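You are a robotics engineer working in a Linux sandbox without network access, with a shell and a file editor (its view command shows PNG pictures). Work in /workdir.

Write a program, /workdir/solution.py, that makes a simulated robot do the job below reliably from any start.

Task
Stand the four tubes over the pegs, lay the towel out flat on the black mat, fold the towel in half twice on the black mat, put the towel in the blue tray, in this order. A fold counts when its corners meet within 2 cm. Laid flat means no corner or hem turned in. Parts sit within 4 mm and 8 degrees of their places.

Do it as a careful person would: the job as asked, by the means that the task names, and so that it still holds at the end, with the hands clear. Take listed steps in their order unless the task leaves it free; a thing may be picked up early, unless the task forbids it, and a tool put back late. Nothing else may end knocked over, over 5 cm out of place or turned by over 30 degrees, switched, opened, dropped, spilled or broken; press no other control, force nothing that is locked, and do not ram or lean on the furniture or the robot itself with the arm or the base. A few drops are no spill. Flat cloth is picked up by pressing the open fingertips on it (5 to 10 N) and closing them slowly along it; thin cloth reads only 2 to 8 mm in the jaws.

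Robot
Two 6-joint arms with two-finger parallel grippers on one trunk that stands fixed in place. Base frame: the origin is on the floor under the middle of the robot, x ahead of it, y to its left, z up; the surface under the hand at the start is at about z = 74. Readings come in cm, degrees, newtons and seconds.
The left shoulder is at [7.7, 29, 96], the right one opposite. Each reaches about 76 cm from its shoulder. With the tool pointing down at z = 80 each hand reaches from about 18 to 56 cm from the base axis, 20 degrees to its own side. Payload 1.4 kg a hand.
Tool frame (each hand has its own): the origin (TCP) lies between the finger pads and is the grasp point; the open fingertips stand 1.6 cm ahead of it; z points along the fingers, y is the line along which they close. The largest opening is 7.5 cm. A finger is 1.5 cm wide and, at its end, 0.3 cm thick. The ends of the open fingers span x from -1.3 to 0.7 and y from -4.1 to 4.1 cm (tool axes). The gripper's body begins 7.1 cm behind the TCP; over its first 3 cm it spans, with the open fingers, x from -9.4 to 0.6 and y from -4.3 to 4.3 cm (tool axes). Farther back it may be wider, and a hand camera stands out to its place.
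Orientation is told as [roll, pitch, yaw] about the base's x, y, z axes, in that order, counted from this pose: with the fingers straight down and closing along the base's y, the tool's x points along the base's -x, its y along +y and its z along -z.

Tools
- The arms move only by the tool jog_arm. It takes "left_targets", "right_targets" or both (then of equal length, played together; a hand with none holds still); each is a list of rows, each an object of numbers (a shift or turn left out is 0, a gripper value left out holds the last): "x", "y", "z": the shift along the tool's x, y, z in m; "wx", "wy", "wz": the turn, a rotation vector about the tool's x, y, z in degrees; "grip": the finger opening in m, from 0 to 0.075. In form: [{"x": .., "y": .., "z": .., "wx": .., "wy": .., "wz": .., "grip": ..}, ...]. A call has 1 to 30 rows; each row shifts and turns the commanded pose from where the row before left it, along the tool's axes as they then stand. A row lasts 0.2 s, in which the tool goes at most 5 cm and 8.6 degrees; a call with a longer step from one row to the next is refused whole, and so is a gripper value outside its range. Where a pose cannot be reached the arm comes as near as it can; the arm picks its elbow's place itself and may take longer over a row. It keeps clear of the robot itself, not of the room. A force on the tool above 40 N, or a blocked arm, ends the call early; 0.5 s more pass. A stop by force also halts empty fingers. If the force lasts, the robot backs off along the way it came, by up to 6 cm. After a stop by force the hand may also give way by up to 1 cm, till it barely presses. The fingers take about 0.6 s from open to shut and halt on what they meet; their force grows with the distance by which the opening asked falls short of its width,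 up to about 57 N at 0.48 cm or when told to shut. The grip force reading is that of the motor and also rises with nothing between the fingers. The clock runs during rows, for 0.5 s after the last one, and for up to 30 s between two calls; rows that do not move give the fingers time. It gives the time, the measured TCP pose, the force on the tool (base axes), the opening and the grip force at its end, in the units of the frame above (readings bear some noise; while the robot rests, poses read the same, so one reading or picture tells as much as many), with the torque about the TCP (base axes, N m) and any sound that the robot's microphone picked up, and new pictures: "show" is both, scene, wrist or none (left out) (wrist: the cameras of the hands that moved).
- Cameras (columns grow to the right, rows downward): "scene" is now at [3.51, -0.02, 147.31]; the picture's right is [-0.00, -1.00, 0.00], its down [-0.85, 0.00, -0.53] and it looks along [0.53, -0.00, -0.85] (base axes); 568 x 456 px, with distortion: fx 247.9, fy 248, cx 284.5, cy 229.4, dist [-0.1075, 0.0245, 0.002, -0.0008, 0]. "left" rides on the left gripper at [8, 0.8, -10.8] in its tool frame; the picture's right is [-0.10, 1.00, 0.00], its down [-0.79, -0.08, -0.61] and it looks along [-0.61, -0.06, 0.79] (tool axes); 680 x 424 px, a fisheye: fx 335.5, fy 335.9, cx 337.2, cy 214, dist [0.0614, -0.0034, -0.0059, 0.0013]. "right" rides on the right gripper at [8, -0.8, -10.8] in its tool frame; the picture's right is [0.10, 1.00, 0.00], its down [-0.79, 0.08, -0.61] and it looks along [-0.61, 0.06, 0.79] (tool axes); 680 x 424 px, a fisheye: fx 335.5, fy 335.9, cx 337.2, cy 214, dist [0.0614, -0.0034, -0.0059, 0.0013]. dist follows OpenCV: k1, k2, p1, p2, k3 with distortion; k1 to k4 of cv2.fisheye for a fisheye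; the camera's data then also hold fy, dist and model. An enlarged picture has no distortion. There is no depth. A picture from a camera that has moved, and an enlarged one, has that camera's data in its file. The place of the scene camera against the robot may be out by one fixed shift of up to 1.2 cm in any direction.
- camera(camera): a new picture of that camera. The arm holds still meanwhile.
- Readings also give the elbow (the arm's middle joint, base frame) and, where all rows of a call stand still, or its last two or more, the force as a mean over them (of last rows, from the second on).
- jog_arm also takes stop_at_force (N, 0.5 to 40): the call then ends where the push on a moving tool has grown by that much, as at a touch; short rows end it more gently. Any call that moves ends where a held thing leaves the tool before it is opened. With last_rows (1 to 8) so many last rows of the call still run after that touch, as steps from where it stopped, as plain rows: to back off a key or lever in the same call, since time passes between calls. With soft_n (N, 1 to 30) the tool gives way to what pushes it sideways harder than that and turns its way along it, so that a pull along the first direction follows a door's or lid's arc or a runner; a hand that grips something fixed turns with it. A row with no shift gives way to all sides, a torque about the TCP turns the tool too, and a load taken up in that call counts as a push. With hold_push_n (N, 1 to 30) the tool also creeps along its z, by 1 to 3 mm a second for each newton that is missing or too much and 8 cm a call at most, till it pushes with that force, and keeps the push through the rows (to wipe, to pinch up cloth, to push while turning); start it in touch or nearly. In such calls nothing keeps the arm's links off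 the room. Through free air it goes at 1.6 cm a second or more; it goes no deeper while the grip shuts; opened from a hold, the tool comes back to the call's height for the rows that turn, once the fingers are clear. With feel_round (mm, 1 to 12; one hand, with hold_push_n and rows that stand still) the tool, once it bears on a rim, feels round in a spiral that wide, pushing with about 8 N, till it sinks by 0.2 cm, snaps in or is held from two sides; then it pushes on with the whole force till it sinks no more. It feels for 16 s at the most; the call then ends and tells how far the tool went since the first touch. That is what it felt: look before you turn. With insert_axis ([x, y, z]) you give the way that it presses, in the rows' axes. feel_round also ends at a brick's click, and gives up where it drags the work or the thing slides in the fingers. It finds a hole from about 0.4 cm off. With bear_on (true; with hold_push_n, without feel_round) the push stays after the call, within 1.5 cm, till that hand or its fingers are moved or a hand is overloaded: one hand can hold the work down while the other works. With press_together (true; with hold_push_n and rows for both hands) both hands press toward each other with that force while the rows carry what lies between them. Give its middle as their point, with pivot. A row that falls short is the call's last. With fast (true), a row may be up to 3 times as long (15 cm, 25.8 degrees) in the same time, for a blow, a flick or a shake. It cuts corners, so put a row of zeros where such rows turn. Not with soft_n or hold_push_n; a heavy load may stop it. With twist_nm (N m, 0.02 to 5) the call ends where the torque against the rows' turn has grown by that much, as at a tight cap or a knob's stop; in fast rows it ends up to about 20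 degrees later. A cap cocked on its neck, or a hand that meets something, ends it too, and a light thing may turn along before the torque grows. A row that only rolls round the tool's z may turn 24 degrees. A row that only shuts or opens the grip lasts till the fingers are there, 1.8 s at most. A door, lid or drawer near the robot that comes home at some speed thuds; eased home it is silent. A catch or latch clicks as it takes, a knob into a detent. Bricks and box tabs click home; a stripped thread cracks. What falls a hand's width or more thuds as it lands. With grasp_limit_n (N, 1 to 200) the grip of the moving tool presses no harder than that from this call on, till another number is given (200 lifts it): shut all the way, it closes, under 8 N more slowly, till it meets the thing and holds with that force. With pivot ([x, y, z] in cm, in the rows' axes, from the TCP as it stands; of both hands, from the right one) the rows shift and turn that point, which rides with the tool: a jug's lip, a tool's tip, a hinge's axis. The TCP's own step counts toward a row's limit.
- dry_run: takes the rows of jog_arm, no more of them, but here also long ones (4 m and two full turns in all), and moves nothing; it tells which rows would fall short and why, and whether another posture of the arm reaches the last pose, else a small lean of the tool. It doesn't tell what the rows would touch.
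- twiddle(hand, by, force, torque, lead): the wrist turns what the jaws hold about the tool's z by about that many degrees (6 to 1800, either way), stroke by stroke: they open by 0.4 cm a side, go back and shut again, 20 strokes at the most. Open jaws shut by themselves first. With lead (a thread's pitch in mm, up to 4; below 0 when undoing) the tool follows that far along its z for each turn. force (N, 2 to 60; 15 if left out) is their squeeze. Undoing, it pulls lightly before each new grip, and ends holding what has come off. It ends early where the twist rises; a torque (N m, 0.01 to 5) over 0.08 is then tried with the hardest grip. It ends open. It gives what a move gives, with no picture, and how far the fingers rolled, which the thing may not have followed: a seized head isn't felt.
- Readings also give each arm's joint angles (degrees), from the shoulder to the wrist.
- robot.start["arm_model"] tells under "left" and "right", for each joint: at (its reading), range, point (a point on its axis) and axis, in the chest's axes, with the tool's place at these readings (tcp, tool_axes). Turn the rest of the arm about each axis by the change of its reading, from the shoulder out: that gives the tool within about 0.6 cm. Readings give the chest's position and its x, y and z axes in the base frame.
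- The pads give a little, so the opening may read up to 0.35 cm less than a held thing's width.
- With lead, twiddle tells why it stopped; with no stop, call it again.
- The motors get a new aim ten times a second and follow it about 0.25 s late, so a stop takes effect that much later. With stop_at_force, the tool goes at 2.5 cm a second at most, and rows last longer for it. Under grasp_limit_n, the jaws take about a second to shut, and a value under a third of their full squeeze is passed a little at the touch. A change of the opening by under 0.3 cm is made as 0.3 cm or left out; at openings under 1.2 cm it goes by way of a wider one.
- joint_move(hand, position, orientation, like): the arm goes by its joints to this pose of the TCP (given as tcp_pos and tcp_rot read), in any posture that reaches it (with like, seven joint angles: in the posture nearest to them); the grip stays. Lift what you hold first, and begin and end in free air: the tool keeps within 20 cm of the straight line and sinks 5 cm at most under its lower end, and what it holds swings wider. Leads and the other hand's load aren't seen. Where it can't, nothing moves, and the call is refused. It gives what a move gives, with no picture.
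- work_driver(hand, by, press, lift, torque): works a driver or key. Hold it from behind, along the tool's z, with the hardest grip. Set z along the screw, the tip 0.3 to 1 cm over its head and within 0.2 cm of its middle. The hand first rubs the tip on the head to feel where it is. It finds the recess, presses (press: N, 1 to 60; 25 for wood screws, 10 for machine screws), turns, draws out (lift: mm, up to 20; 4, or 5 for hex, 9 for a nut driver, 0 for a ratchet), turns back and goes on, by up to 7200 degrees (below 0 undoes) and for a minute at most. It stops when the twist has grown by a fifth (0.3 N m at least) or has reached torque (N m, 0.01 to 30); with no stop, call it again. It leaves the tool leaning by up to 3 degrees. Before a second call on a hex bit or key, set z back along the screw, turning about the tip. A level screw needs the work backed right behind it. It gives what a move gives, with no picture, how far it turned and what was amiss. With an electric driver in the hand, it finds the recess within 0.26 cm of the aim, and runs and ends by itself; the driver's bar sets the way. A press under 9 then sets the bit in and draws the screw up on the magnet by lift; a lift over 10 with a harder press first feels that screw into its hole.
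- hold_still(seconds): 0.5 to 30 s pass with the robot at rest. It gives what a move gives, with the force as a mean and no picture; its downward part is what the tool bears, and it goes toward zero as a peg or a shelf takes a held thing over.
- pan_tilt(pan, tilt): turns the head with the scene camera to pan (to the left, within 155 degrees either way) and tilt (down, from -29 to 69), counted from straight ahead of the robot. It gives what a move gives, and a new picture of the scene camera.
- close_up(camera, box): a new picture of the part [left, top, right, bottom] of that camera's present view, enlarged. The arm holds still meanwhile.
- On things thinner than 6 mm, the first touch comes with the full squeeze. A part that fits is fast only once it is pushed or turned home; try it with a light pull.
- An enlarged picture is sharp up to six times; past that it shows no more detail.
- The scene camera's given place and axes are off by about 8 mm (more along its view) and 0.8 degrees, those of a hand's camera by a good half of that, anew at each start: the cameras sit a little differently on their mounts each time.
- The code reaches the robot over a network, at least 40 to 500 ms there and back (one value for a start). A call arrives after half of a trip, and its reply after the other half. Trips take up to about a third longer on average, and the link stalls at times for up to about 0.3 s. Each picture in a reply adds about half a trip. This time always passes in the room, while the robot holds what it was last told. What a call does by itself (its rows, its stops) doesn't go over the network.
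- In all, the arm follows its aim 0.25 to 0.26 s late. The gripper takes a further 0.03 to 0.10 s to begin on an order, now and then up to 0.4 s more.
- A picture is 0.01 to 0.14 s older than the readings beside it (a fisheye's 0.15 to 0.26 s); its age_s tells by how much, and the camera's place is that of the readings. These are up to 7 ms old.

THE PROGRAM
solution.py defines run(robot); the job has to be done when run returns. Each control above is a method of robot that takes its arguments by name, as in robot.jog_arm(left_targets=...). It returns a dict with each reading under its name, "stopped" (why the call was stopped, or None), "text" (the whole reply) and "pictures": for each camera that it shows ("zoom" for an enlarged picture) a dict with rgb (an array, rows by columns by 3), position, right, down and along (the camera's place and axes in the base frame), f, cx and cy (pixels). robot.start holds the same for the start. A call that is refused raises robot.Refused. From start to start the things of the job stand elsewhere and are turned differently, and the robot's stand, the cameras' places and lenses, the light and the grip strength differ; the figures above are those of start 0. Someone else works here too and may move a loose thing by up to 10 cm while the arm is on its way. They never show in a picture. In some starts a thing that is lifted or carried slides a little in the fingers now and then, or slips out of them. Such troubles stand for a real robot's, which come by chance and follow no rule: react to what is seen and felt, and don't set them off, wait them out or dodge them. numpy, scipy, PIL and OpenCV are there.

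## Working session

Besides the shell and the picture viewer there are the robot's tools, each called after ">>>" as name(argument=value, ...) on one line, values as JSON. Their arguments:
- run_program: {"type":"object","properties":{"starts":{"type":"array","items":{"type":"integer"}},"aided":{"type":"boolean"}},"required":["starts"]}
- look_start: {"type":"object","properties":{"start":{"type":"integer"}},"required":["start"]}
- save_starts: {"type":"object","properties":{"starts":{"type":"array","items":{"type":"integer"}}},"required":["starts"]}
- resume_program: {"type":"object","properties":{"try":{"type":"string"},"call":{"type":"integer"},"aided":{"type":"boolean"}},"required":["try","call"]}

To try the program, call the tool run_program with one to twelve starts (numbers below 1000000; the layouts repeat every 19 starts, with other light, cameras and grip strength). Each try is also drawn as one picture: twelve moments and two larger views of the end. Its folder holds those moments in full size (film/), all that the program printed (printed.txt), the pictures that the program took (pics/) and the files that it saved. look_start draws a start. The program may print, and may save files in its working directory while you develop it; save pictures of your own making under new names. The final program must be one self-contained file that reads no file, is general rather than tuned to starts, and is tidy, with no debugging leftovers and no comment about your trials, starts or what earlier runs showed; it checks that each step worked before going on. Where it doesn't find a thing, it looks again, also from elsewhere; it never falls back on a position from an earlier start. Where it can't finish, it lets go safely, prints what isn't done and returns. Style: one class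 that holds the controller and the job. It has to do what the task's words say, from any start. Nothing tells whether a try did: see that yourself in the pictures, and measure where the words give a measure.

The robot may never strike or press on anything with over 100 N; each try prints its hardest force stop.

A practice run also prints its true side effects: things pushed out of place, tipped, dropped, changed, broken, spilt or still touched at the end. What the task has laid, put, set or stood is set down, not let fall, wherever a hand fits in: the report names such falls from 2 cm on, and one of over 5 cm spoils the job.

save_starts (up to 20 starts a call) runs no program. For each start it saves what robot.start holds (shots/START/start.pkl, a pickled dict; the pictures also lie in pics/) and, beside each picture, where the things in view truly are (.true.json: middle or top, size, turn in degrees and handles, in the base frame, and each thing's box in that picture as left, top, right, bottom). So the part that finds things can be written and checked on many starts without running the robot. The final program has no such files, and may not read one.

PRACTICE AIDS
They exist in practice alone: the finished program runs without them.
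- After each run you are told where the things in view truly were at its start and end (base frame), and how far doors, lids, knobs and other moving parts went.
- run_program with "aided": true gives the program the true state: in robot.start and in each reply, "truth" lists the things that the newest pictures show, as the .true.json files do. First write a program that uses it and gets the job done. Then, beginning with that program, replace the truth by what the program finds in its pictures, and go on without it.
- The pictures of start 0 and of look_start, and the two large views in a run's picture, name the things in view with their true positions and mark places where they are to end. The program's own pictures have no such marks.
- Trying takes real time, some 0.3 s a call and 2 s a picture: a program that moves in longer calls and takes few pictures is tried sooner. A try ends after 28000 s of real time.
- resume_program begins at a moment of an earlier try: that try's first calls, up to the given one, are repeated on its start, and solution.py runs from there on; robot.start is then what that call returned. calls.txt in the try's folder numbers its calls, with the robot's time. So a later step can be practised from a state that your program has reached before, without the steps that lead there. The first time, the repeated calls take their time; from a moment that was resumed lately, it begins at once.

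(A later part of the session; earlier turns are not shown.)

```bash
cd /workdir; cat src/i_fold.py; cat dev/bench3.py
```

```text
    # ----------------------------------------------------------- folding the towel

    def fold_over(self, holds, ways, arch, tilt):
        """Lead the held edges over their ways (hand: start and end), tilting the fingers back that far."""
        paths = {}
        for hand, (start, end) in ways.items():
            way = end - start
            paths[hand] = [(start + part * way + max(height * self.length(way), 1.4) * UP,
                            self.turn(tilted * tilt * np.cross(UP, self.unit(way))) @ holds[hand]["frame"])
                           for part, height, tilted in arch]
        self.lead_tips(paths, step=2)
        if not all(map(self.holding, holds)):
            raise Blocked("the towel slipped out of the fingers")

    def release(self, *hands):
        self.settle(*hands)
        self.grip(dict.fromkeys(hands, 3))
        self.rise(*hands)
        self.tabs.clear()

    def fold_first(self, towel):
        """Fold the far edge onto the near one, with a hand at each corner; gives where its corners belong."""
        near, far, margins = towel["corners"][:2], towel["corners"][2:], towel["margins"]
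        toward, along = self.unit((near - far).sum(0)), self.unit(far[1] - far[0])
        holds = {hand: self.hold(hand, corner + 1.5 * SIDE[hand] * along, toward, 2.7, 0.9, offs=[0]) for hand, corner in zip(HANDS, far)}
        self.gather(holds)
        starts = np.array([[*self.tip(hand)[:2], MAT_Z] for hand in HANDS])
        if not self.lift(holds, 1) or not all(0.11 < self.now[hand + "_width"] < 1 for hand in HANDS):
            self.let_go(dict.fromkeys(HANDS, -toward))
            return None
        aside = (starts - far).mean(0) @ along + self.P["bias"]
        for arch in (ARCH[:3], ARCH[3:]):
            plan = self.see_towel()
            for corner, sides in zip(near, CORNERS):
                tip, seen = self.top_corner(plan, SIDES[sides], margins[sides])
                if seen > 0.5 and self.length(tip - corner) < 3:
                    corner[:] = tip
            self.mark("base", near=near)
            along = self.unit(near[1] - near[0])
            away = np.cross(UP, along)
            ends = near.mean(0) + np.outer(aside + self.length(starts[0] - starts[1]) * np.array([-0.5, 0.5]), along)
            ends += np.outer(np.add(self.P["targets"], self.P["short"]), away)
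            self.fold_over(holds, dict(zip(HANDS, zip(starts, ends))), arch, 15)
        self.release(*HANDS)
        targets = near + np.outer(self.P["targets"], away) + self.P["bias"] * along
        self.smooth_corners(dict(zip(HANDS, targets)), 0.2)
        return targets

    def true_first(self, towel, targets):
        """Shift the corners of the upper layer till they are seen where they belong; False if that fails."""
        for tries in range(3):
            plan = self.see_towel()
            tips = np.array([self.top_corner(plan, SIDES[[0, side]], towel["margins"][[1, side]])[0] for side in (2, 3)])
            off = tips - targets
            self.mark(f"fold1{tries or ''}", TL=tips[0], TR=tips[1], off=off, area=plan["area"])
            if not (np.all(np.abs(off) < [4, 1.5, 1]) and abs(plan["area"] / AREA - 0.52) < 0.04):
                return False
            shifts = {hand: (tip + [3.5, -2.5 * SIDE[hand], 0.2], -far / 0.7 * AHEAD)
                      for hand, tip, far in zip(HANDS, tips, off[:, 0]) if abs(far) > 0.45}
            if not shifts or tries == 2:
                return np.abs(off[:, 0]).max() < 1.2
            self.drag(shifts)

    def fold_second(self, left, right):
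        """Fold the left end onto the right one, given the near corners of both, and stroke it flat."""
        along = self.unit(right - left)
        away = np.cross(UP, along)
        holds = {"left": self.hold("left", left + 6.4 * away, along, 3.5, 0.8, 3, offs=[0])}
        self.gather(holds)
        start = np.r_[self.tip("left")[:2], MAT_Z]
        if not self.lift(holds, 0.8):
            self.let_go({"left": -along}, low=0.8)
            return False
        end = right + (start - left) @ away * away - self.P["extra"] * along - 0.15 * AHEAD
        self.fold_over(holds, {"left": (start, end)}, PEEL, 0)
        self.release("left")
        self.smooth({"left": (right + 6.4 * away - 5.5 * along + 0.4 * UP, along)}, 7.4, 4, 7)
        for out in self.unit([2 * along - away, along - 1.5 * away])[:self.P["strokes"]]:
            self.smooth({"left": (right - 4.8 * out + 0.5 * UP, out)}, 6.0, 3.5, 5)
        self.park("left")
        return True

    def true_second(self, towel):
        """Shift the uppermost corner till it is seen over the lowest one; gives the plan view, or None if that fails."""
        target = towel["corners"][1] - 0.2 * LEFT
        for tries in range(4):
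            plan = self.see_towel(MAT_Z + 0.7)
            tip, seen = self.top_corner(plan, SIDES[[0, 3]], towel["margins"][[0, 2]])
            off = self.length(tip - target)
            self.mark(f"fold2{tries or ''}", T=tip, seen=seen, off=tip - target, area=plan["area"])
            if not (off < 4 and seen > 0.5 and abs(plan["area"] / AREA - 0.26) < 0.04):
                return None
            if off < 0.5 + 0.15 * tries:
                return plan
            if tries < 3:
                self.drag({"left": (tip + [2.5, 2.5, 0.6], (target - tip) * min(1.4, 2.5 / off))})
        return None

    # ------------------------------------------------------ the towel into the tray

    def draw_into_tray(self, plan, left, right):
        """Pinch the folded towel in the middle of its last fold, and draw it over the rim into the tray.

        left and right are where its near corners lay before that fold.  Gives the tray, or None if the fingers missed.
        """
        def over(way):
            return [middle + far * along + height * UP for far, height in way]

        middle, along = self.find_tray()
        inward = self.unit(right - left)
        points = plan["grid"][plan["cloth"]]
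        points = points[np.abs((points - right) @ np.cross(UP, inward) - self.P["across"]) < 1]
        edge = points.mean(0) + ((points - points.mean(0)) @ inward).min() * inward
        hold = self.hold("left", edge, inward, 1.6, 0.6, self.P["dip"], offs=[0], via=over(RIM_WAY))
        self.gather({"left": hold}, 4)
        if not self.lift({"left": hold}):
            self.let_go({"left": -inward}, low=1.2)
            return None
        frame = self.about(2, self.heading(along) - self.heading(-inward)) @ hold["plain"]
        self.lead_tips({"left": [(self.tip("left") - 3 * inward + 2 * UP, hold["frame"]), (over(RIM_WAY)[0], frame)]}, step=2)
        self.call("hold_still", seconds=0.5)
        middle, along = self.fit_tray(self.look("left")) or (middle, along)
        self.mark("held")
        frame = self.about(2, self.heading(along) - self.heading(-inward)) @ hold["plain"]
        self.lead_tips({"left": [(tip, frame) for tip in over(RIM_WAY)]}, step=2)
        self.release("left")
        return middle, along

import json
def layers(j):
    C=j.corners_true()[0]
    return None if C is None or not hasattr(j,'order') else C[j.order][[1,3,2,0]]
def R(x): return None if x is None else np.round(np.nan_to_num(x,nan=99),2).tolist()
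def rec(j,tag,**kw):
    L=layers(j); j.log('REC',json.dumps(dict(tag=tag,round=j.round,P=j.P,pic=j.last,L=R(L),**{k:R(v) for k,v in kw.items()})))
Dev.mark=rec
def trace(j,hand,*a): j.__dict__.setdefault('traces',{}).setdefault(hand,[]).append(a)
Dev.trace=trace
_sl=Dev.slide
def slide(j,holds,*a):
    j.traces={}
    try: _sl(j,holds,*a)
    finally:
        for h,t in j.traces.items():
            t=np.array(t); j.log('SLIDE',j.tag,sys._getframe(1).f_code.co_name,h,holds[h]['tip'].round(1),'short',t[:,0].round(1),'z',t[:,1].round(1),'touch',t[0,2].round(2),'press',t[-1,3].round(1),'end',round(j.tip(h)[2]-MAT_Z,2),'elbow',round(j.joints(h)[2]))
Dev.slide=slide
class TimeUp(Exception): pass
_la=Dev.lay_anew
def lay_anew(j,*a):
    if j.now['t']>ABORT: raise TimeUp()
    j.log('DRIFT',round(float(j.drift),2)); return _la(j,*a)
Dev.lay_anew=lay_anew
def see_tray(j,tray,m,tag):
    j.sweep({'left':(j.parked('left')[0]+[0,4,10],j.parked('left')[1])})
    v=j.shot(tray[0]+np.array([[13,15,0],[-13,-15,0],[13,-15,0],[-13,15,0]]),'tray')
    plan=j.towel_plan(v,tray[0],(13,15),TRAY_FLOOR+0.7,GREY); tt=j.truth('tray')
    tip,seen=j.top_corner(plan,np.array([np.cross(UP,tray[1]),-tray[1]]),m[[0,2]])
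    rec(j,tag,p=tray[0],yaw=j.heading(tray[1]),area=plan['area'],T=tip,seen=seen,true=np.r_[j.cal(tt[0]['top']),0] if tt else None); return tip
def folds(j,t):
    F,m=t['corners'],t['margins']; T=j.corners_true()[0]; j.order=np.linalg.norm(F[:,None]-T,axis=2).argmin(1)
    rec(j,'flat',F=F,m=m,missing=t['missing']); j.towel=t; j.save(f'flat{j.round}')
    j.tag='fold1'; targets=j.fold_first(t)
    if targets is None: j.log('MISS fold1'); return False
    if not j.true_first(t,targets): j.log('BAD fold1'); return True
    j.save(f'fold1{j.round}'); j.tag='fold2'
    if not j.fold_second(F[0],F[1]): j.log('MISS fold2'); return True
    plan=j.true_second(t)
    if plan is None: j.log('BAD fold2')
    j.pat({'left':(F[1]+[0.2,0,0],j.unit(-AHEAD-LEFT))}); j.park('left')
    plan=j.see_towel(MAT_Z+0.7); tip,seen=j.top_corner(plan,SIDES[[0,3]],m[[0,2]]); rec(j,'pat',T=tip,seen=seen,off=tip-F[1]+0.2*LEFT,area=plan['area'])
    if not 180<plan['area']<270: return True
    j.plan=plan; j.save(f'fold2{j.round}'); del j.plan
    j.tag='tray'; tray=j.draw_into_tray(plan,F[0],F[1])
    if tray is None:
        j.log('MISS tray'); plan=j.see_towel(MAT_Z+0.7); rec(j,'missed'); tray=j.draw_into_tray(plan,F[0],F[1])
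        if tray is None: j.log('MISS tray'); return True
    tip=see_tray(j,tray,m,'tray'); j.tray=tray; j.save(f'tray{j.round}'); L=layers(j)
    if L is not None and np.isfinite(tip).all():
        off=(L[3]-L[:3].mean(0))*[1,1,0]
        if 1<j.length(off)<4:
            j.drag({'left':(tip+[2.5,2.5,0.7],-1.4*off)}); see_tray(j,tray,m,'tray2')
    j.park('left'); return True
def bench(j):
    j.P=params(j.no); j.round=0; j.calibrate(); j.look('scene'); j.corners_true(); j.save('cal')
    j.stand_tubes(); j.save('tubes'); anew=False
    while j.now['t']<UNTIL:
        j.P=params(j.no+5*j.round)
        try: j.tag='see'; anew=folds(j,j.spread_towel(anew))
        except Blocked: j.put_down(); anew=True
        except TimeUp: break
        j.round+=1
UNTIL=1080; ABORT=1330
def params(n): return dict(bias=0.1,short=(2.1,2.9),targets=(-0.7,0.4),extra=(3.5,4.0)[n%2],strokes=(1,2)[n//2%2],dip=(19,25)[(n+n//2)%2],across=(6.4,7.2)[n//4%2])
main=bench
```

```bash
cd /workdir; cat src/h_cloth.py
```

```text
    # ---------------------------------------------------------- handling the towel

    def hold(self, hand, edge, inward, deep, out, dip=1.5, offs=(0, -10, 10), other=None, edges=None, via=()):
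        """How to pinch the cloth at a point of its edge: one fingertip lands that deep inward, the other that far out.

        dip is the tilt that lets both touch, and offs are the turns that the pinch may have.  edges, at a
        corner, are the directions of the edge that is to be stretched between the hands and of the other one.
        via are points to which the fingertips are to go later, without that tilt.
        """
        off, flip, lean = self.every(offs, (90, -90), range(-30, 61, 10))
        heading = self.heading(inward) + off
        inward, plain = self.level(heading), self.axes(heading + flip, lean)
        frames = Rotation.from_rotvec(dip * np.cross(inward, UP), degrees=True).as_matrix() @ plain
        tips = np.r_[edge[:2], MAT_Z + (deep + out) / 2 * np.radians(dip - 1.5)] + (deep - out) / 2 * inward
        cost = 0.3 * np.abs(lean) + 0.4 * np.abs(off) - 12 * self.level(heading + flip) @ self.level(self.bearing(hand, edge))
        if edges is not None:
            cost += 30 * (frames[..., 0] @ (edges[0] - edges[1]) > 0)
        for point in via:
            cost += 3 * np.maximum(ROOM - self.room(hand, self.at_tip(point, plain)), 0)
        i, room = self.best(hand, [tips, tips + 6 * UP], frames, cost, other)
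        tab = None if edges is None else edges @ self.turn(90 * np.cross(inward[i], UP)) @ frames[i]
        return dict(tip=tips[i], frame=frames[i], plain=plain[i], room=room, opening=deep + out, inward=inward[i], tab=tab)

    def corner_hold(self, hand, corner, toward=None, other=None, bite=1.3):
        """How to pinch a corner; toward is the direction of its edge to the other hand, if that is known."""
        edges = corner["edges"]
        spot = corner["tip"] + bite * edges.sum(0)
        if toward is None:
            return self.hold(hand, spot, edges.sum(0), 1.3, bite + 1.4, offs=range(-45, 46, 15), other=other)
        edges = edges[np.argsort(-edges @ toward)]
        offs = np.arange(0, 91, 15) * np.cross(edges[1], edges[0])[2]
        return self.hold(hand, spot, edges[1], 1.3, bite + 1.4, offs=offs, other=other, edges=edges)

    def press(self, holds, force):
        """Set the open fingertips down and press them on."""
        def above(height):
            return {hand: self.at_tip(hold["tip"] + height * UP, hold["frame"]) for hand, hold in holds.items()}

        self.sweep(above(6), grip=max(hold["opening"] for hold in holds.values()))
        self.glide({hand: [pose] for hand, pose in above(1.4).items()}, step=2.5)
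        self.settle(*holds, within=0.25, tries=3)
        self.glide({hand: [pose] for hand, pose in above(0).items()}, step=0.7)
        self.follow({hand: [self.goal[hand]] for hand in holds}, forces=dict.fromkeys(holds, -force * UP))

    def pinch(self, holds, force=10.0):
        """Press the open fingertips down and close them slowly along the cloth."""
        self.press(holds, force)
        openings = np.r_[np.arange(max(hold["opening"] for hold in holds.values()) - 0.33, 0.8, -0.33), 0, 0]
        try:
            self.send({hand: [self.sent[hand]] * len(openings) for hand in holds}, dict.fromkeys(holds, openings))
        except Blocked:  # cloth that shifts between the closing fingers is taken for lost
            self.grip(dict.fromkeys(holds, 0))
        self.tabs.update({hand: hold["tab"] for hand, hold in holds.items()})

    def slide(self, holds, ways, openings, force, push):
        """Press the fingers on and slide them along short ways (hand: vector) while they go through the openings.

        push is the first guess of the force that this takes; it is corrected by how far they get, and they
        press harder if they come off the cloth.
        """
        self.press(holds, force)
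        along = {hand: self.unit(way * [1, 1, 0]) for hand, way in ways.items()}
        tips = {hand: hold["tip"] + (self.tip(hand) - hold["tip"]) @ along[hand] * along[hand] for hand, hold in holds.items()}
        touch = {hand: self.tip(hand)[2] - tips[hand][2] for hand in holds}
        pushes, presses = dict.fromkeys(holds, push), dict.fromkeys(holds, force)
        for opening in openings:
            tips = {hand: tip + ways[hand] / len(openings) for hand, tip in tips.items()}
            paths = {hand: [self.joints_for(hand, self.at_tip(tips[hand], hold["frame"]))] for hand, hold in holds.items()}
            forces = {hand: pushes[hand] * along[hand] - presses[hand] * UP for hand in holds}
            try:
                self.follow(paths, dict.fromkeys(holds, opening), forces=forces)
            except Blocked:  # cloth that shifts between the fingers is taken for lost
                self.follow(paths, dict.fromkeys(holds, opening), forces=forces)
            for hand in holds:
                short = tips[hand] - self.tip(hand)
                pushes[hand] = np.clip(pushes[hand] + 3 * short @ along[hand], -force, 2 * force)
                presses[hand] = min(presses[hand] + 4 * max(-short[2] - touch[hand] - 0.2, 0), 2 * force)
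                self.trace(hand, short @ along[hand], -short[2], touch[hand], presses[hand])
        self.follow({hand: [self.joints_for(hand, self.at_tip(self.tip(hand), hold["frame"]))] for hand, hold in holds.items()})

    def gather(self, holds, force=5.0):
        """Pinch an edge without shifting the cloth: the inner finger stays put, and the outer one sweeps the edge up."""
        opening = max(hold["opening"] for hold in holds.values())
        self.slide(holds, {hand: (opening - 0.6) / 2 * hold["inward"] for hand, hold in holds.items()},
                   np.r_[np.linspace(opening, 0.6, int(2 * opening))[1:-1], 0], force, 0.55 * force)
        self.tabs.update({hand: hold["tab"] for hand, hold in holds.items()})

    def smooth(self, strokes, reach, dip=3.5, force=5.0):
        """Hold the cloth down with one finger and stroke it flat with the other (hand: spot and direction)."""
        holds = {hand: self.hold(hand, spot, -out, 0, 0.6, -dip, offs=(0, -15, 15)) for hand, (spot, out) in strokes.items()}
        for hand, hold in holds.items():
            hold["tip"][2] = strokes[hand][0][2]
        self.slide(holds, {hand: (reach - 0.6) / 2 * (np.radians(dip) * UP - hold["inward"]) for hand, hold in holds.items()},
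                   np.linspace(0.6, reach, int(reach) + 1)[1:], force, 0.3 * force)
        self.rise(*holds)

    def drag(self, shifts, force=4.0):
        """Shift the uppermost layer of cloth with a fingertip (hand: spot and shift), and park."""
        holds = {hand: self.hold(hand, spot, shift, 0.3, 0.3, offs=range(-90, 91, 15)) for hand, (spot, shift) in shifts.items()}
        for hand, hold in holds.items():
            hold["tip"][2] = shifts[hand][0][2]
        self.slide(holds, {hand: shift for hand, (_, shift) in shifts.items()}, [0.6] * 4, force, 0.5 * force)
        self.rise(*holds)
        self.park(*holds)

    def pat(self, hems):
        """Press hems flat (hand: a point of the hem and the direction out over it)."""
        holds = {hand: self.hold(hand, point, -out, 1.4, -0.4, offs=(0, -15, 15)) for hand, (point, out) in hems.items()}
        self.press(holds, 8)
        self.rise(*holds)

    def rise(self, *hands):
        """Take the fingers straight up off the cloth."""
        self.glide({hand: [(self.aim(hand)[0] + height * UP, self.aim(hand)[1]) for height in (0.5, 1.5, 5)] for hand in hands}, 2)

    def smooth_corners(self, corners, height):
        """Stroke near corners (hand: where the tip belongs) out along their diagonals, and park."""
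        outward = {hand: self.unit(SIDE[hand] * LEFT - AHEAD) for hand in corners}
        self.smooth({hand: (tip - 4.6 * outward[hand] + height * UP, outward[hand]) for hand, tip in corners.items()}, 4.6)
        self.pat({hand: (tip - 0.2 * outward[hand], outward[hand]) for hand, tip in corners.items()})
        self.park(*corners)

    def lift(self, holds, height=2.0):
        """Lift what was pinched a little; True if all hands then hold cloth."""
        self.glide({hand: [self.at_tip(self.tip(hand) + height * UP, hold["frame"])] for hand, hold in holds.items()}, step=1.5)
        return all(map(self.holding, holds))

    def holding(self, hand):
        return hand in self.tabs and 0.05 < self.now[hand + "_width"] < 2.4

    def lead_tips(self, ways, step=3.5, berth=ROOM):
        """Lead fingertips through points with axes near to wanted ones (hand: list of both)."""
        poses = {hand: [self.aim(hand)] for hand in ways}
        for stage in zip(*ways.values()):
            at = {hand: self.at_tip(tip, poses[hand][-1][1]) for hand, (tip, _) in zip(ways, stage)}
            for hand, (tip, frame) in zip(ways, stage):
                at[hand] = self.easy(hand, tip, frame, poses[hand][-1], at.get(OTHER[hand]), berth)
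                poses[hand].append(at[hand])
        self.glide({hand: poses[hand][1:] for hand in ways}, step)

    def let_go(self, outward, low=0.4, fall=0.3):
        """Open the fingers a little and stroke the pinched edges flat, outward (hand: direction), and park.

        The strokes end that low, and begin by fall higher.
        """
        self.grip(dict.fromkeys(outward, 1.5))
        ways = {}
        for hand, out in outward.items():
            start, frame = np.r_[self.tip(hand)[:2], MAT_Z], self.aim(hand)[1]
            strokes = ((0.4, low + fall), (1.5, low + 0.7 * fall), (2.5, low + 0.2 * fall), (3.7, low), (4, 3.5))
            ways[hand] = [(start + far * out + height * UP, frame) for far, height in strokes]
        self.lead_tips(ways, step=1.4)
        self.shed(*outward)

    def shed(self, *hands):
        """Open the fingers wide and raise them, pointing down, so that no cloth stays on them; then park."""
        ways = {}
        for hand in hands:
            self.tabs.pop(hand, None)
            frame = self.aim(hand)[1]
            upright = Rotation.align_vectors([-UP], [frame[:, 2]])[0].as_matrix() @ frame
            ways[hand] = [(np.r_[np.clip(self.tip(hand)[:2], [29, -99], [54, 99]), MAT_Z + 15], upright)]
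        self.grip(dict.fromkeys(hands, 4.5))
        self.lead_tips(ways)
        self.park(*hands)

    def put_down(self):
        """After a mishap: lower what is still held onto the mat, let go of it and park."""
        for hand in sorted(HANDS, key=self.holding):
            if self.holding(hand) and self.tip(hand)[2] > MAT_Z + 4:
                with contextlib.suppress(Blocked):
                    self.carry({held: [[*self.mat[:2], MAT_Z + 2.5] + 12 * SIDE[held] * LEFT]
                                for held in filter(self.holding, HANDS)}, 0)
            for _ in range(3):
                with contextlib.suppress(Blocked):
                    self.grip({hand: 3})
                    self.rise(hand)
                    self.shed(hand)
                    break

    # --------------------------------------------------------- spreading the towel

    def carry(self, ways, tilts, yaw=0.0, step=3.5):
        """Lead the fingertips through points (hand: list), the cloth leaving the jaws tilted that far toward a yaw."""
        def axes(hand, tilt):
            tab = self.tabs[hand]
            if tab is None:
                tab = np.array([[0, -SIDE[hand] * 0.87, 0.5], [0, SIDE[hand] * 0.5, 0.87]])
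            sheet = np.array([-SIDE[hand] * LEFT, -UP]) @ (self.about(2, yaw) @ self.about(1, -tilt)).T
            return Rotation.align_vectors(sheet, tab)[0].as_matrix()

        self.lead_tips({hand: [(tip, axes(hand, tilt)) for tip, tilt in zip(tips, np.broadcast_to(tilts, len(tips)))]
                        for hand, tips in ways.items()}, step, 2 * ROOM)

    def span(self):
        return self.length(self.tip("left") - self.tip("right"))

    def abreast(self, middles, width, yaw=0.0):
        """Ways for both hands, that far apart, about a way of the middle between them."""
        return {hand: np.array(middles) + SIDE[hand] * width / 2 * self.level(yaw + 90) for hand in HANDS}

    def home(self):
        """Where the middle of the spread towel belongs: on the mat, and in good reach."""
        return np.array([np.clip(43, self.mat[0] - 4, self.mat[0] + 3.5), np.clip(3.5, self.mat[1] - 1, self.mat[1] + 2), MAT_Z])

    def hang(self):
        """Lift the cloth that both hands hold clear of the mat and stretch it; gives the length between them."""
        width = np.clip(self.span() - 3, 17, 27)
        top = np.array([52, self.home()[1], MAT_Z + TOWEL[0] + 4])
        self.carry({hand: [self.tip(hand) + 14 * UP, way[0]] for hand, way in self.abreast([top], width).items()}, (0, 20))
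        while width - self.span() < 1.2 and width < 44 and all(map(self.holding, HANDS)):
            width += 2
            self.carry(self.abreast([top], width), 20, step=1)
        return self.span()

    def lay(self, width):
        """Fling the cloth that hangs from both hands onto the mat, toward the robot, and let go.

        Held by a short edge it is laid askew, which brings a long edge into reach.
        """
        near, depth, yaw = self.home() + (2.2 - TOWEL[1] / 2 - self.drift) * AHEAD, TOWEL[1], 0
        if width < 27:
            near, depth, yaw = np.array([34, self.mat[1] - 6, MAT_Z]), TOWEL[0] - 2, 25
        away = self.level(yaw)
        self.carry(self.abreast([near + (depth + 3) * away + (depth + 4) * UP], width, yaw), 20, yaw)
        self.call("hold_still", seconds=0.5)
        way = near + np.outer([0.9, 0.62, 0.32, 0.05], (depth + 3) * away) + np.outer([1.03, 0.75, 0.38, 0.11], depth * UP)
        self.carry(self.abreast(way, width, yaw), 30, yaw, FLING)
        self.carry(self.abreast([near + 1.5 * UP], width, yaw), 40, yaw, 1.5)
        self.let_go({hand: self.level(yaw + 180 - 30 * SIDE[hand]) for hand in HANDS}, fall=0.1)

    def trail(self, hand):
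        """Let the cloth hang from one hand, fling it onto the mat toward that hand's side, and let go."""
        way = np.array([[0, -12, 38], [0, -9, 35], [0, 0, 26], [0, 10, 16], [0, 16, 7], [0, 18, 2]]) * [1, SIDE[hand], 1]
        way = way + [min(self.mat[0] + 2, 45), self.mat[1], MAT_Z]
        self.tabs[hand] = None
        self.carry({hand: [np.r_[self.tip(hand)[:2], way[0, 2] - 6], way[0]]}, 30)
        self.call("hold_still", seconds=0.5)
        self.carry({hand: way[1:-1]}, 30, step=FLING)
        self.carry({hand: way[-1:]}, 10, step=1.5)
        self.let_go({hand: SIDE[hand] * LEFT}, low=1.0)

    def fetch_towel(self):
        """Grip the heaped towel wherever it lies, deeper till the fingers hold some of it, and trail it onto the mat."""
        heap = self.find_heap()
        hand = "left" if heap[1] > 0 else "right"
        for _ in range(2):
            spot = np.r_[np.maximum(heap[:2] + [-2, 0] + self.dice.uniform(-2, 2, 2), [26, -99]), TABLE_Z + 0.8]
            heading, lean = self.every(self.bearing(hand, spot) + np.array([0, -20, 20]), range(0, 61, 10))
            frames = self.axes(heading, lean)
            frame = frames[self.best(hand, [spot, spot + 10 * UP], frames, 0.3 * lean + 0.1 * np.abs(heading - heading[0]))[0]]
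            self.sweep({hand: self.at_tip(spot + 7 * UP - 7 * frame[:, 2], frame)}, grip=7.5)
            seen = self.heap_in(self.look(hand))
            if seen is None or self.length(seen - heap) < 5:
                break
            heap = seen
        self.tabs[hand] = None
        for height in (1.6, 0.7):
            self.move(hand, *(self.at_tip(spot + above * UP, frame) for above in (6, height + 2.5)), step=2, grip=2.5)
            self.settle(hand)
            self.move(hand, self.at_tip(spot + height * UP, frame), step=1.5)
            self.grip({hand: 0})
            if self.now[hand + "_width"] > 0.13:
                break
        else:
            self.pinch({hand: dict(tip=spot - 0.3 * UP, frame=frame, opening=4, tab=None)}, 8)
        self.move(hand, self.at_tip(spot + 11 * UP, frame))
        if not self.holding(hand):
            raise Blocked("the fingers got no hold of the towel")
        self.trail(hand)

    def pair(self, plan, bite, stalls):
        """Holds for both hands at the two tips that promise most: best the ends of a long edge.

        The more often laying anew has led no further (stalls), the more it counts that they are true corners.
        """
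        pairs = []
        for left, right in itertools.permutations(self.tips(plan), 2):
            apart, toward = self.length(right["tip"] - left["tip"]), self.unit(right["tip"] - left["tip"])
            edge = min((left["edges"] @ toward).max(), (-right["edges"] @ toward).max()) > 0.87
            long = TOWEL[0] - 5 < apart < TOWEL[0] + 1.5
            cost = ((left["doubt"] + right["doubt"] + self.dice.uniform(0, 1)) * (1 + 0.7 * stalls) - 2 * edge - long * (1 + 3 * edge)
                    + 0.3 * max(22 - apart, 0) + toward[1] - 0.03 * (left["tip"][0] + right["tip"][0]))
            if apart > 15 and toward[1] < 0.3:
                pairs.append((cost, left, right, toward if edge else None))
        for _, left, right, toward in sorted(pairs, key=lambda pair: pair[0]):
            first = self.corner_hold("left", left, toward, bite=bite)
            second = self.corner_hold("right", right, None if toward is None else -toward,
                                      self.at_tip(first["tip"], first["frame"]), bite)
            if min(first["room"], second["room"]) > 0.5:
                return {"left": first, "right": second}
        return {}

    def single(self, plan, bite):
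        """A hold for one hand at the surest of the tips that are in reach."""
        for tip in self.tips(plan):
            hand = "left" if tip["tip"][1] > -3 else "right"
            hold = self.corner_hold(hand, tip, bite=bite)
            if hold["room"] > 0.5:
                return {hand: hold}
        return {}

    def lay_anew(self, plan, misses, stalls):
        """Pick the towel up by two tips, or else by one, and lay it down again; False if the fingers missed it.

        misses tells how often in a row that has happened, and stalls how often it has led no further.
        """
        holds, bite = {}, 1.3 + 0.4 * (misses % 3)
        if plan["area"] > 150 and misses < 4:
            holds = stalls < STALLS and self.pair(plan, bite, stalls) or self.single(plan, bite)
        if not holds:
            self.fetch_towel()
            return True
        self.pinch(holds)
        if not self.lift(holds) and (misses < 2 or not any(map(self.holding, HANDS))):
            self.let_go({hand: -hold["inward"] for hand, hold in holds.items()}, low=0.6)
            return False
        width = self.hang() if all(map(self.holding, HANDS)) else None
        if all(map(self.holding, HANDS)):
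            self.lay(width - 0.3)
            return True
        for hand in filter(self.holding, HANDS):
            if OTHER[hand] in holds:
                self.tabs.pop(OTHER[hand])
                self.grip({OTHER[hand]: 3.5})
                self.rise(OTHER[hand])
                self.park(OTHER[hand])
            self.trail(hand)
            return True
        raise Blocked("the towel slipped out of the fingers")

    def spread_towel(self, anew):
        """Lay the towel anew, and stroke its curled corners out, till it is seen to lie flat on the mat.

        With anew it is laid at least once.
        """
        misses = stalls = largest = 0
        for passes in range(PASSES):
            try:
                self.see_tubes()
                plan = self.see_towel()
                towel, leeway = self.spread(plan), passes / PASSES
                if towel and passes and not misses:
                    self.drift = np.clip(self.drift + 0.5 * (towel["corners"][:, 0].mean() - self.home()[0]), -1.5, 1.5)
                    curled = {hand: tip for hand, tip, missing in zip(HANDS, towel["corners"], towel["missing"])
                              if missing > 0.6 and tip[0] > NEAREST - 1}
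                    if curled:
                        self.smooth_corners(curled, 0)
                        plan = self.see_towel()
                        towel = self.spread(plan)
                if towel and (passes or not anew) and self.well_placed(towel, leeway) and self.lies_flat(towel, leeway):
                    return towel
                stalls = stalls + 1 if plan["area"] < min(1.05 * largest, 0.95 * AREA) and stalls < STALLS else 0
                largest = largest if stalls else plan["area"]
                misses = 0 if self.lay_anew(plan, misses, stalls) else misses + 1
            except Blocked as trouble:
                print("while spreading the towel:", trouble)
                self.put_down()
                misses += 1
        raise Unfinished("the towel would not lie flat")
```

```bash
cd /workdir; cat src/d_cam.py src/e_tubes_see.py
```

```text
    # ------------------------------------------------------------------- cameras

    def look(self, camera, box=None):
        """A new picture, whole or of a box, with the camera's calibrated place."""
        if box is None:
            picture = self.call("camera", camera=camera)["pictures"][camera]
        else:
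            picture = self.call("close_up", camera=camera, box=[int(v) for v in box])["pictures"]["zoom"]
        told = (np.array(picture["position"]), np.column_stack([picture[k] for k in ("right", "down", "along")]))
        view = dict(picture, camera=camera, told=told, joints=None if camera == "scene" else self.joints(camera))
        view["place"] = self.camera_place(view, self.scene_error if camera == "scene" else self.arm_error[camera])
        if camera not in self.gains:
            self.gains[camera] = GREY / self.own_grey(view)
        gains = self.gains[camera]
        view["rgb"] = np.minimum(picture["rgb"] * gains, 255 * gains.min()).astype(np.float32)  # glare stays white
        return view

    def own_grey(self, view):
        """The colour that dark grey has in a whole picture: the robot's plate, or for a hand's camera the mat."""
        a, b, _, d = PLATE_TOP if view["camera"] == "scene" else self.mat_corners()
        u, v = self.every(*[np.linspace(0.15, 0.85, 30)] * 2)
        pixels = self.project(view, a + np.outer(u, b - a) + np.outer(v, d - a)).astype(int)
        columns, rows = pixels[((pixels >= 0) & (pixels < view["rgb"].shape[1::-1])).all(1)].T
        colours = cv2.blur(view["rgb"].astype(np.float32), (5, 5))[rows, columns] + 1
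        return np.median(colours / colours[:, 1:2], axis=0) * np.median(colours[:, 1])

    def camera_place(self, view, error):
        p, frame = view["told"]
        if view["camera"] != "scene":
            read, read_frame = self.chain(view["camera"], view["joints"])[0]
            true, true_frame = self.true_pose(view["camera"], view["joints"], error)
            shift = true_frame @ read_frame.T
            p, frame = true + shift @ (p - read), shift @ frame
        return p + frame @ error[-6:-3], frame @ self.turn(error[-3:])

    @staticmethod
    def project(view, points):
        """Pixels of points."""
        local = (np.asarray(points, float) - view["place"][0]) @ view["place"][1]
        x, y, z = np.moveaxis(local, -1, 0)
        k, model = view.get("dist"), view.get("model")
        if model == "fisheye":
            r = np.hypot(x, y) + 1e-9
            angle = np.arctan2(r, z)
            scale = angle * np.polyval([*k[::-1], 1], angle ** 2) / r
            x, y = x * scale, y * scale
        else:
            x, y = x / np.maximum(z, 1e-3), y / np.maximum(z, 1e-3)
        if model == "radial":
            r2 = x * x + y * y
            scale = np.polyval([k[4], k[1], k[0], 1], r2)
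            x, y = (x * scale + 2 * k[2] * x * y + k[3] * (r2 + 2 * x * x),
                    y * scale + k[2] * (r2 + 2 * y * y) + 2 * k[3] * x * y)
        return np.stack([view["cx"] + view["f"] * x, view["cy"] + view.get("fy", view["f"]) * y], -1)

    def rays(self, view, pixels):
        """Directions of pixels, in the camera's own axes."""
        flat = np.asarray(pixels, float).reshape(-1, 1, 2)
        matrix = np.array([[view["f"], 0, view["cx"]], [0, view.get("fy", view["f"]), view["cy"]], [0, 0, 1.0]])
        undo = cv2.fisheye.undistortPoints if view.get("model") == "fisheye" else cv2.undistortPoints
        xy = undo(flat, matrix, np.array(view.get("dist", np.zeros(5)), float)).reshape(np.shape(pixels))
        return self.unit(np.concatenate([xy, np.ones_like(xy[..., :1])], -1))

    def at_height(self, view, pixels, z):
        """The points at the height z that pixels show."""
        p, frame = view["place"]
        d = self.rays(view, pixels) @ frame.T
        return p + d * ((z - p[2]) / np.minimum(d[..., 2], -1e-3))[..., None]

    def close_look(self, view, points):
        """An enlarged picture, from the camera of a whole view, that takes in the points."""
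        height, width = view["rgb"].shape[:2]
        pixels = self.project(view, points)
        middle = (pixels.min(0) + pixels.max(0)) / 2
        half = np.maximum(np.ptp(pixels, axis=0) / 2, 30)
        low, high = np.maximum(middle - half, 0), np.minimum(middle + half, [width, height])
        return self.look(view["camera"], [*low, *high])

    @staticmethod
    def tints(rgb, blur=1.0):
        """Brightness, and the log ratios of green to red and of green to blue."""
        r, g, b = np.moveaxis(cv2.GaussianBlur(np.maximum(rgb, 0), (0, 0), blur) + 4, -1, 0)
        return g, np.log(g / r), np.log(g / b)

    def table_and_grey(self, rgb):
        light, over_red, over_blue = self.tints(rgb)
        green = over_red + over_blue
        table = (green > 0.24) & (over_red > 0.1) & (over_blue > 0.02)
        grey = (np.abs(green) < 0.16) & (np.abs(over_red - over_blue) < 0.3) & (light < 2.1 * GREY)
        return ndimage.binary_opening(table), ndimage.binary_opening(grey)

    def table_top(self, view):
        """Where a picture shows the table's green, and all that lies within its outline."""
        table = self.largest(self.table_and_grey(view["rgb"])[0])
        within = np.zeros(table.shape, np.uint8)
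        if table.any():
            cv2.fillConvexPoly(within, cv2.convexHull(np.argwhere(table)[:, ::-1].copy()), 1)
        return table, within > 0

    # --------------------------------------------------------------- calibration

    def mat_corners(self, mat=None, grow=0.0):
        x, y, yaw, depth, width = self.mat if mat is None else mat
        signs = np.array([[1, -1, 0], [1, 1, 0], [-1, 1, 0], [-1, -1, 0]])
        return [x, y, MAT_Z] + (signs * [depth + grow, width + grow, 0]) @ self.turn([0, 0, yaw]).T

    def find_mat(self, view):
        """The mat is the largest dark patch that the table's green surrounds."""
        dark = self.table_and_grey(view["rgb"])[1] & self.table_top(view)[1]
        patch = self.largest(ndimage.binary_opening(dark, iterations=4))
        if patch.sum() < 2000:
            return None
        points = self.at_height(view, np.argwhere(patch)[:, ::-1], MAT_Z)[:, :2].astype(np.float32)
        (x, y), size, yaw = cv2.minAreaRect(points)
        quarters = int(round(yaw / 90))
        return np.array([x, y, yaw - 90 * quarters, *np.roll(size, quarters) / 2])

    @staticmethod
    def largest(mask):
        labels, count = ndimage.label(mask)
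        return labels == 1 + np.argmax(np.bincount(labels.ravel())[1:]) if count else mask

    def mat_edges(self, view):
        """Rays to the mat's edges in a picture, as a list of (edge's number, rays)."""
        table, grey = self.table_and_grey(view["rgb"])
        green = self.tints(view["rgb"])[0]
        slope = np.stack([cv2.Sobel(green, cv2.CV_32F, 1, 0), cv2.Sobel(green, cv2.CV_32F, 0, 1)], -1) / 8
        steep = np.linalg.norm(slope, axis=-1)
        usable = np.pad(np.ones(np.subtract(steep.shape, 14), np.uint8), 7)
        if view.get("model") == "fisheye":
            cv2.fillPoly(usable, [OWN_HAND], 0)
        rows, columns = np.nonzero(usable & (steep > 2))
        across = np.round(5 * self.unit(slope[rows, columns])).astype(int)
        between = table[rows + across[:, 1], columns + across[:, 0]] & grey[rows - across[:, 1], columns - across[:, 0]]
        rows, columns = rows[between], columns[between]
        if len(rows) < 50:
            return []
        pixels, out, here = np.c_[columns, rows], self.unit(slope[rows, columns]), steep[rows, columns]
        before, after = (ndimage.map_coordinates(steep, (pixels + s * out).T[::-1], order=1) for s in (-1, 1))
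        crest = (here > before) & (here >= after)
        pixels = (pixels + out * (0.5 * (before - after) / (before - 2 * here + after - 1e-6))[:, None])[crest]
        rays, outer = self.rays(view, pixels), self.rays(view, pixels + out[crest])
        corners = (self.mat_corners() - view["place"][0]) @ view["place"][1]
        inward = self.unit(np.cross(np.roll(corners, -1, 0), corners))
        within = (rays @ inward.T > -0.17).all(1)
        found, dice = [], np.random.default_rng(0)
        for edge, normal in enumerate(inward):
            mine = rays[within & (np.abs(rays @ normal) < 0.17) & (self.unit(outer - rays) @ normal < -0.85)]
            if len(mine) < 40:
                continue
            planes = self.unit(np.cross(*mine[dice.integers(len(mine), size=(2, 150))]))
            hits = (np.abs(planes @ mine.T) * view["f"] < 0.7) & (np.abs(planes @ normal) > 0.98)[:, None]
            mine = mine[hits[hits.sum(1).argmax()]]
            if len(mine) >= 40:
                _, along, plane = np.linalg.svd(mine, full_matrices=False)[2]
                ends = mine[np.argsort(mine @ along)[[len(mine) // 8, -len(mine) // 8]]]
                found.append((edge, ends - np.outer(ends @ plane, plane)))
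        return found

    def sight_mat(self, view):
        edges = self.mat_edges(view)
        self.sightings.append(({k: view[k] for k in ("camera", "told", "joints")}, edges))
        return len(edges)

    def adjust(self):
        """Fit the mat and the errors of arms and cameras to all sightings of the mat's edges."""
        size = len(ARM_DOUBT)
        doubt = np.r_[ARM_DOUBT, ARM_DOUBT, SCENE_DOUBT]

        def split(x):
            return {"left": x[:size], "right": x[size:2 * size], "scene": x[2 * size:-5]}, x[-5:]

        def misses(x):
            errors, mat = split(x)
            corners, out = self.mat_corners(mat), []
            for view, edges in self.sightings:
                p, frame = self.camera_place(view, errors[view["camera"]])
                sides = np.roll(corners, -1, 0) - corners
                facing = np.cross(sides, p - corners)[:, 2:] < 0  # there the mat's foot is seen
                normals = self.unit(np.cross(corners - facing * UP * (MAT_Z - TABLE_Z) - p, sides)) @ frame
                noise = 0.0005 if view["camera"] == "scene" else 0.004
                out += [rays @ normals[edge] / noise for edge, rays in edges]
            out = np.concatenate(out)
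            return np.r_[out / (1 + (out / 3) ** 2) ** 0.25, x[:-5] / doubt, (mat - self.mat) / 5]

        start = np.r_[self.arm_error["left"], self.arm_error["right"], self.scene_error, self.mat]
        errors, self.mat = split(least_squares(misses, start, method="lm", ftol=1e-4).x)
        self.scene_error = errors.pop("scene")
        self.arm_error = errors

    def calibrate(self):
        """Show the mat to every camera from several postures and fit the robot's errors to it."""
        for hand in HANDS:
            self.take_over(hand, self.joints_for(hand, self.parked(hand)))
        for pan in (0, 10, -10):
            self.call("pan_tilt", pan=pan, tilt=58)
            self.call("hold_still", seconds=0.5)
            self.overview = self.look("scene")
            self.mat = self.find_mat(self.overview)
            if self.mat is not None:
                break
        else:
            raise Unfinished("the mat was not found")
        self.sight_mat(self.close_look(self.overview, self.mat_corners(grow=3)))
        for hand, side in zip(HANDS, (1, -1)):
            for dx, dy, z, heading, lean, tip in CALIBRATION:
                p = np.array([max(self.mat[0] + dx, 24), self.mat[1] + side * dy, TABLE_Z + z])
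                pose = p, self.axes(-side * heading, lean, -side * tip)
                if self.room(hand, pose) > 0.7:
                    with contextlib.suppress(Blocked):
                        self.sweep({hand: pose}, grip=7.5)
                        self.call("hold_still", seconds=0.5)
                        self.sight_mat(self.look(hand))
            self.park(hand)
        self.adjust()
        self.overview["place"] = self.camera_place(self.overview, self.scene_error)
        green = np.argwhere(self.table_top(self.overview)[0])[:, ::-1]
        self.wall = np.percentile(self.at_height(self.overview, green, TABLE_Z)[:, 1], 99.8)


    # ------------------------------------------------------------ seeing the tubes

    def hull(self, view, profile, foot, axis=UP):
        """Pixels on the rings (height, radius) of a round thing."""
        ring = self.level(np.arange(0, 360, 10)) @ Rotation.align_vectors([axis], [UP])[0].as_matrix().T
        return self.project(view, (foot + profile[:, :1, None] * axis + profile[:, 1:, None] * ring).reshape(-1, 3))

    def amber(self, view):
        """How much more amber than blue each pixel is."""
        _, over_red, over_blue = self.tints(view["rgb"])
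        return over_blue - over_red

    def fit_round(self, view, shade, profile, foot, axis, doubt):
        """Fit a round thing to the edges at which a shade falls off: its foot, its axis and how much of it was seen.

        doubt tells how far off its position and its two tilts may be.
        """
        square = Rotation.align_vectors([axis], [UP])[0].as_matrix()

        def placed(x):
            return foot + x[:3], square @ self.turn([*x[3:], 0]) @ UP

        per_cm, x = view["f"] / self.length(foot - view["place"][0]), np.zeros(5)
        colours = np.sqrt(np.moveaxis(cv2.GaussianBlur(view["rgb"], (0, 0), 1), -1, 0) / GREY)
        for reach in (1.2, 0.6, 0.3, 0.15, 0.1):
            pixels = self.hull(view, profile, *placed(x))
            order = cv2.convexHull(pixels.astype(np.float32), returnPoints=False).ravel()
            sides = np.diff(pixels[np.r_[order, order[0]]], axis=0)
            way = np.r_[0, np.cumsum(self.length(sides))]
            side, part = np.divmod(np.interp(np.arange(100) / 100 * way[-1], way, np.arange(len(way))), 1)
            side = side.astype(int)
            out = self.unit(sides[side]) @ [[0, -1], [1, 0]]

            def rim(x):
                corners = self.hull(view, profile, *placed(x))[order]
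                return corners[side] + part[:, None] * (np.roll(corners, -1, 0) - corners)[side]

            steps = np.arange(-reach, reach, 0.02) * per_cm
            lines = rim(x)[:, None] + steps[:, None] * out[:, None]
            values = [ndimage.map_coordinates(image, lines.T[::-1], order=1, cval=np.nan).T for image in (shade, *colours)]
            fall, *changes = np.nan_to_num(-ndimage.gaussian_filter1d(values, 1.5, order=1, mode="nearest"))
            if reach < 0.5:
                fall = np.linalg.norm(changes, axis=0) * np.linspace(0.7, 1.3, len(steps))
            edges, seen = lines[np.arange(100), fall.argmax(1)], fall.max(1) > min(0.025, 0.6 * np.median(fall.max(1)))

            def misses(x):
                miss = ((rim(x) - edges) * out).sum(1)[seen] / per_cm / (reach / 4)
                return np.r_[0.25 * miss / (1 + miss ** 2) ** 0.35, x / doubt]

            x = least_squares(misses, x, method="lm", ftol=1e-4).x
        return *placed(x), np.mean(seen & (np.abs(((rim(x) - edges) * out).sum(1)) < 0.04 * per_cm))

    def fit_tube(self, view, foot, axis=UP, doubt=(1, 1, 0.01, 0.01, 0.01)):
        """Foot, axis and share seen of a tube that is near the given place, or None if there is none."""
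        amber = self.amber(view)
        foot, axis, seen = self.fit_round(view, np.clip(amber, 0, 1.3), TUBE, foot, axis, doubt)
        return (foot, axis, seen) if self.share(view, amber > 0.6, foot + np.outer(range(1, 7), axis)) > 0.3 else None

    def fit_peg(self, view, foot, doubt=(1, 1, 0.01, 0.01, 0.01), reach=0.0):
        """The foot of a free peg that is near the given place, sought that far around; None if there is none."""
        blue = -self.amber(view)
        shifts = np.stack(self.every(*[np.arange(-reach, reach + 0.1, 0.2)] * 2, [0]), -1)
        body = (np.linspace(0.2, 3.3, 6)[:, None, None] * UP + 0.6 * self.level(np.arange(0, 360, 60))).reshape(-1, 3)
        foot = foot + shifts[np.argmax(self.share(view, blue > 0.5, foot + shifts[:, None] + body) - 0.03 * self.length(shifts))]
        foot = self.fit_round(view, np.clip(blue, -0.2, 1), PEG, foot, UP, doubt)[0]
        return foot if self.share(view, blue > 0.5, foot + np.outer([1.3, 2, 2.6, 3.2], UP)) > 0.45 else None

    def find_pegs(self, view):
        """The feet of the four pegs, told from the drainer's white base; none if that is not seen."""
        light, over_red, over_blue = self.tints(view["rgb"])
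        table, around = self.table_top(view)
        bright = min(1.3 * np.median(light[table]), 0.93 * light.max())
        white = (light > bright) & (np.abs(over_red) < 0.1) & (np.abs(over_blue) < 0.17)
        base = self.largest(ndimage.binary_opening(white & around, iterations=2))
        if not base.any():
            return []
        points = self.at_height(view, np.argwhere(base)[:, ::-1], BASE_Z - 0.4)[:, :2].astype(np.float32)
        middle, size, yaw = cv2.minAreaRect(points)
        if not 10 < min(size) <= max(size) < 14.5:
            return []
        return list([*middle, BASE_Z] + PEG_SPACING / np.sqrt(2) * self.level(yaw + np.arange(45, 360, 90)))

    def share(self, view, mask, points):
        """Which share of sets of points a mask covers."""
        pixels = np.moveaxis(self.project(view, points), -1, 0)[::-1]
        return ndimage.map_coordinates(mask.astype(np.float32), pixels, order=1).mean(-1)

    def see_tubes(self):
        """A new look at the bench: how many pegs are covered, the free ones, and the tubes that stand on the table.

        All of them are kept clear of from then on.
        """
        x, y = self.every(np.arange(17, 82, 0.3), self.mat[1] - np.arange(8, 47, 0.3))
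        grid = np.c_[x, y, np.full(len(x), TABLE_Z)]
        view = self.close_look(self.overview, np.r_[grid, grid + 8 * UP])
        amber, (_, over_red, over_blue) = self.amber(view), self.tints(view["rgb"])
        brown = ndimage.binary_closing((over_red < -0.22) & (amber > 0.7), iterations=2)
        glass = np.where(brown, 1, np.where(amber > 0.12, 0.45, -1))
        inner = (np.arange(0.8, 6, 1)[:, None, None] * UP + 0.7 * self.level(np.arange(0, 360, 60))).reshape(-1, 3)
        free, tubes, obstacles = [], [], []

        def explain(foot):
            foot = (self.fit_tube(view, foot) or [foot])[0]
            hull = cv2.convexHull(self.hull(view, TUBE + [0, 0.15], foot).astype(np.int32))
            cv2.fillConvexPoly(glass, hull, 0.4)
            obstacles.append((*foot[:2], TUBE[0, 1], foot[2] + TUBE[-1, 0]))
            return foot

        for spot in self.find_pegs(view):
            foot = self.fit_peg(view, spot)
            if foot is not None:
                free.append(foot)
                obstacles.append((*foot[:2], PEG[0, 1], BASE_Z + PEG[-1, 0]))
            elif self.share(view, brown, spot + inner[6:]) > 0.5:
                explain(spot)
        covered = len(obstacles) - len(free)
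        grid = grid[self.share(view, brown, grid[:, None] + 2 * UP) * self.share(view, self.table_top(view)[1], grid[:, None]) > 0]
        for _ in range(4 if free and len(grid) else 0):
            beyond = self.share(view, glass, grid[:, None] + np.outer([-2.8, 9.3], UP))
            score = self.share(view, glass, grid[:, None] + inner) - 0.05 * beyond
            if score.max() > 0.56:
                tubes.append(explain(grid[score.argmax()]))
        if covered == 4 or free and tubes:
            self.obstacles = obstacles
        return dict(covered=covered, pegs=free, tubes=tubes)
```

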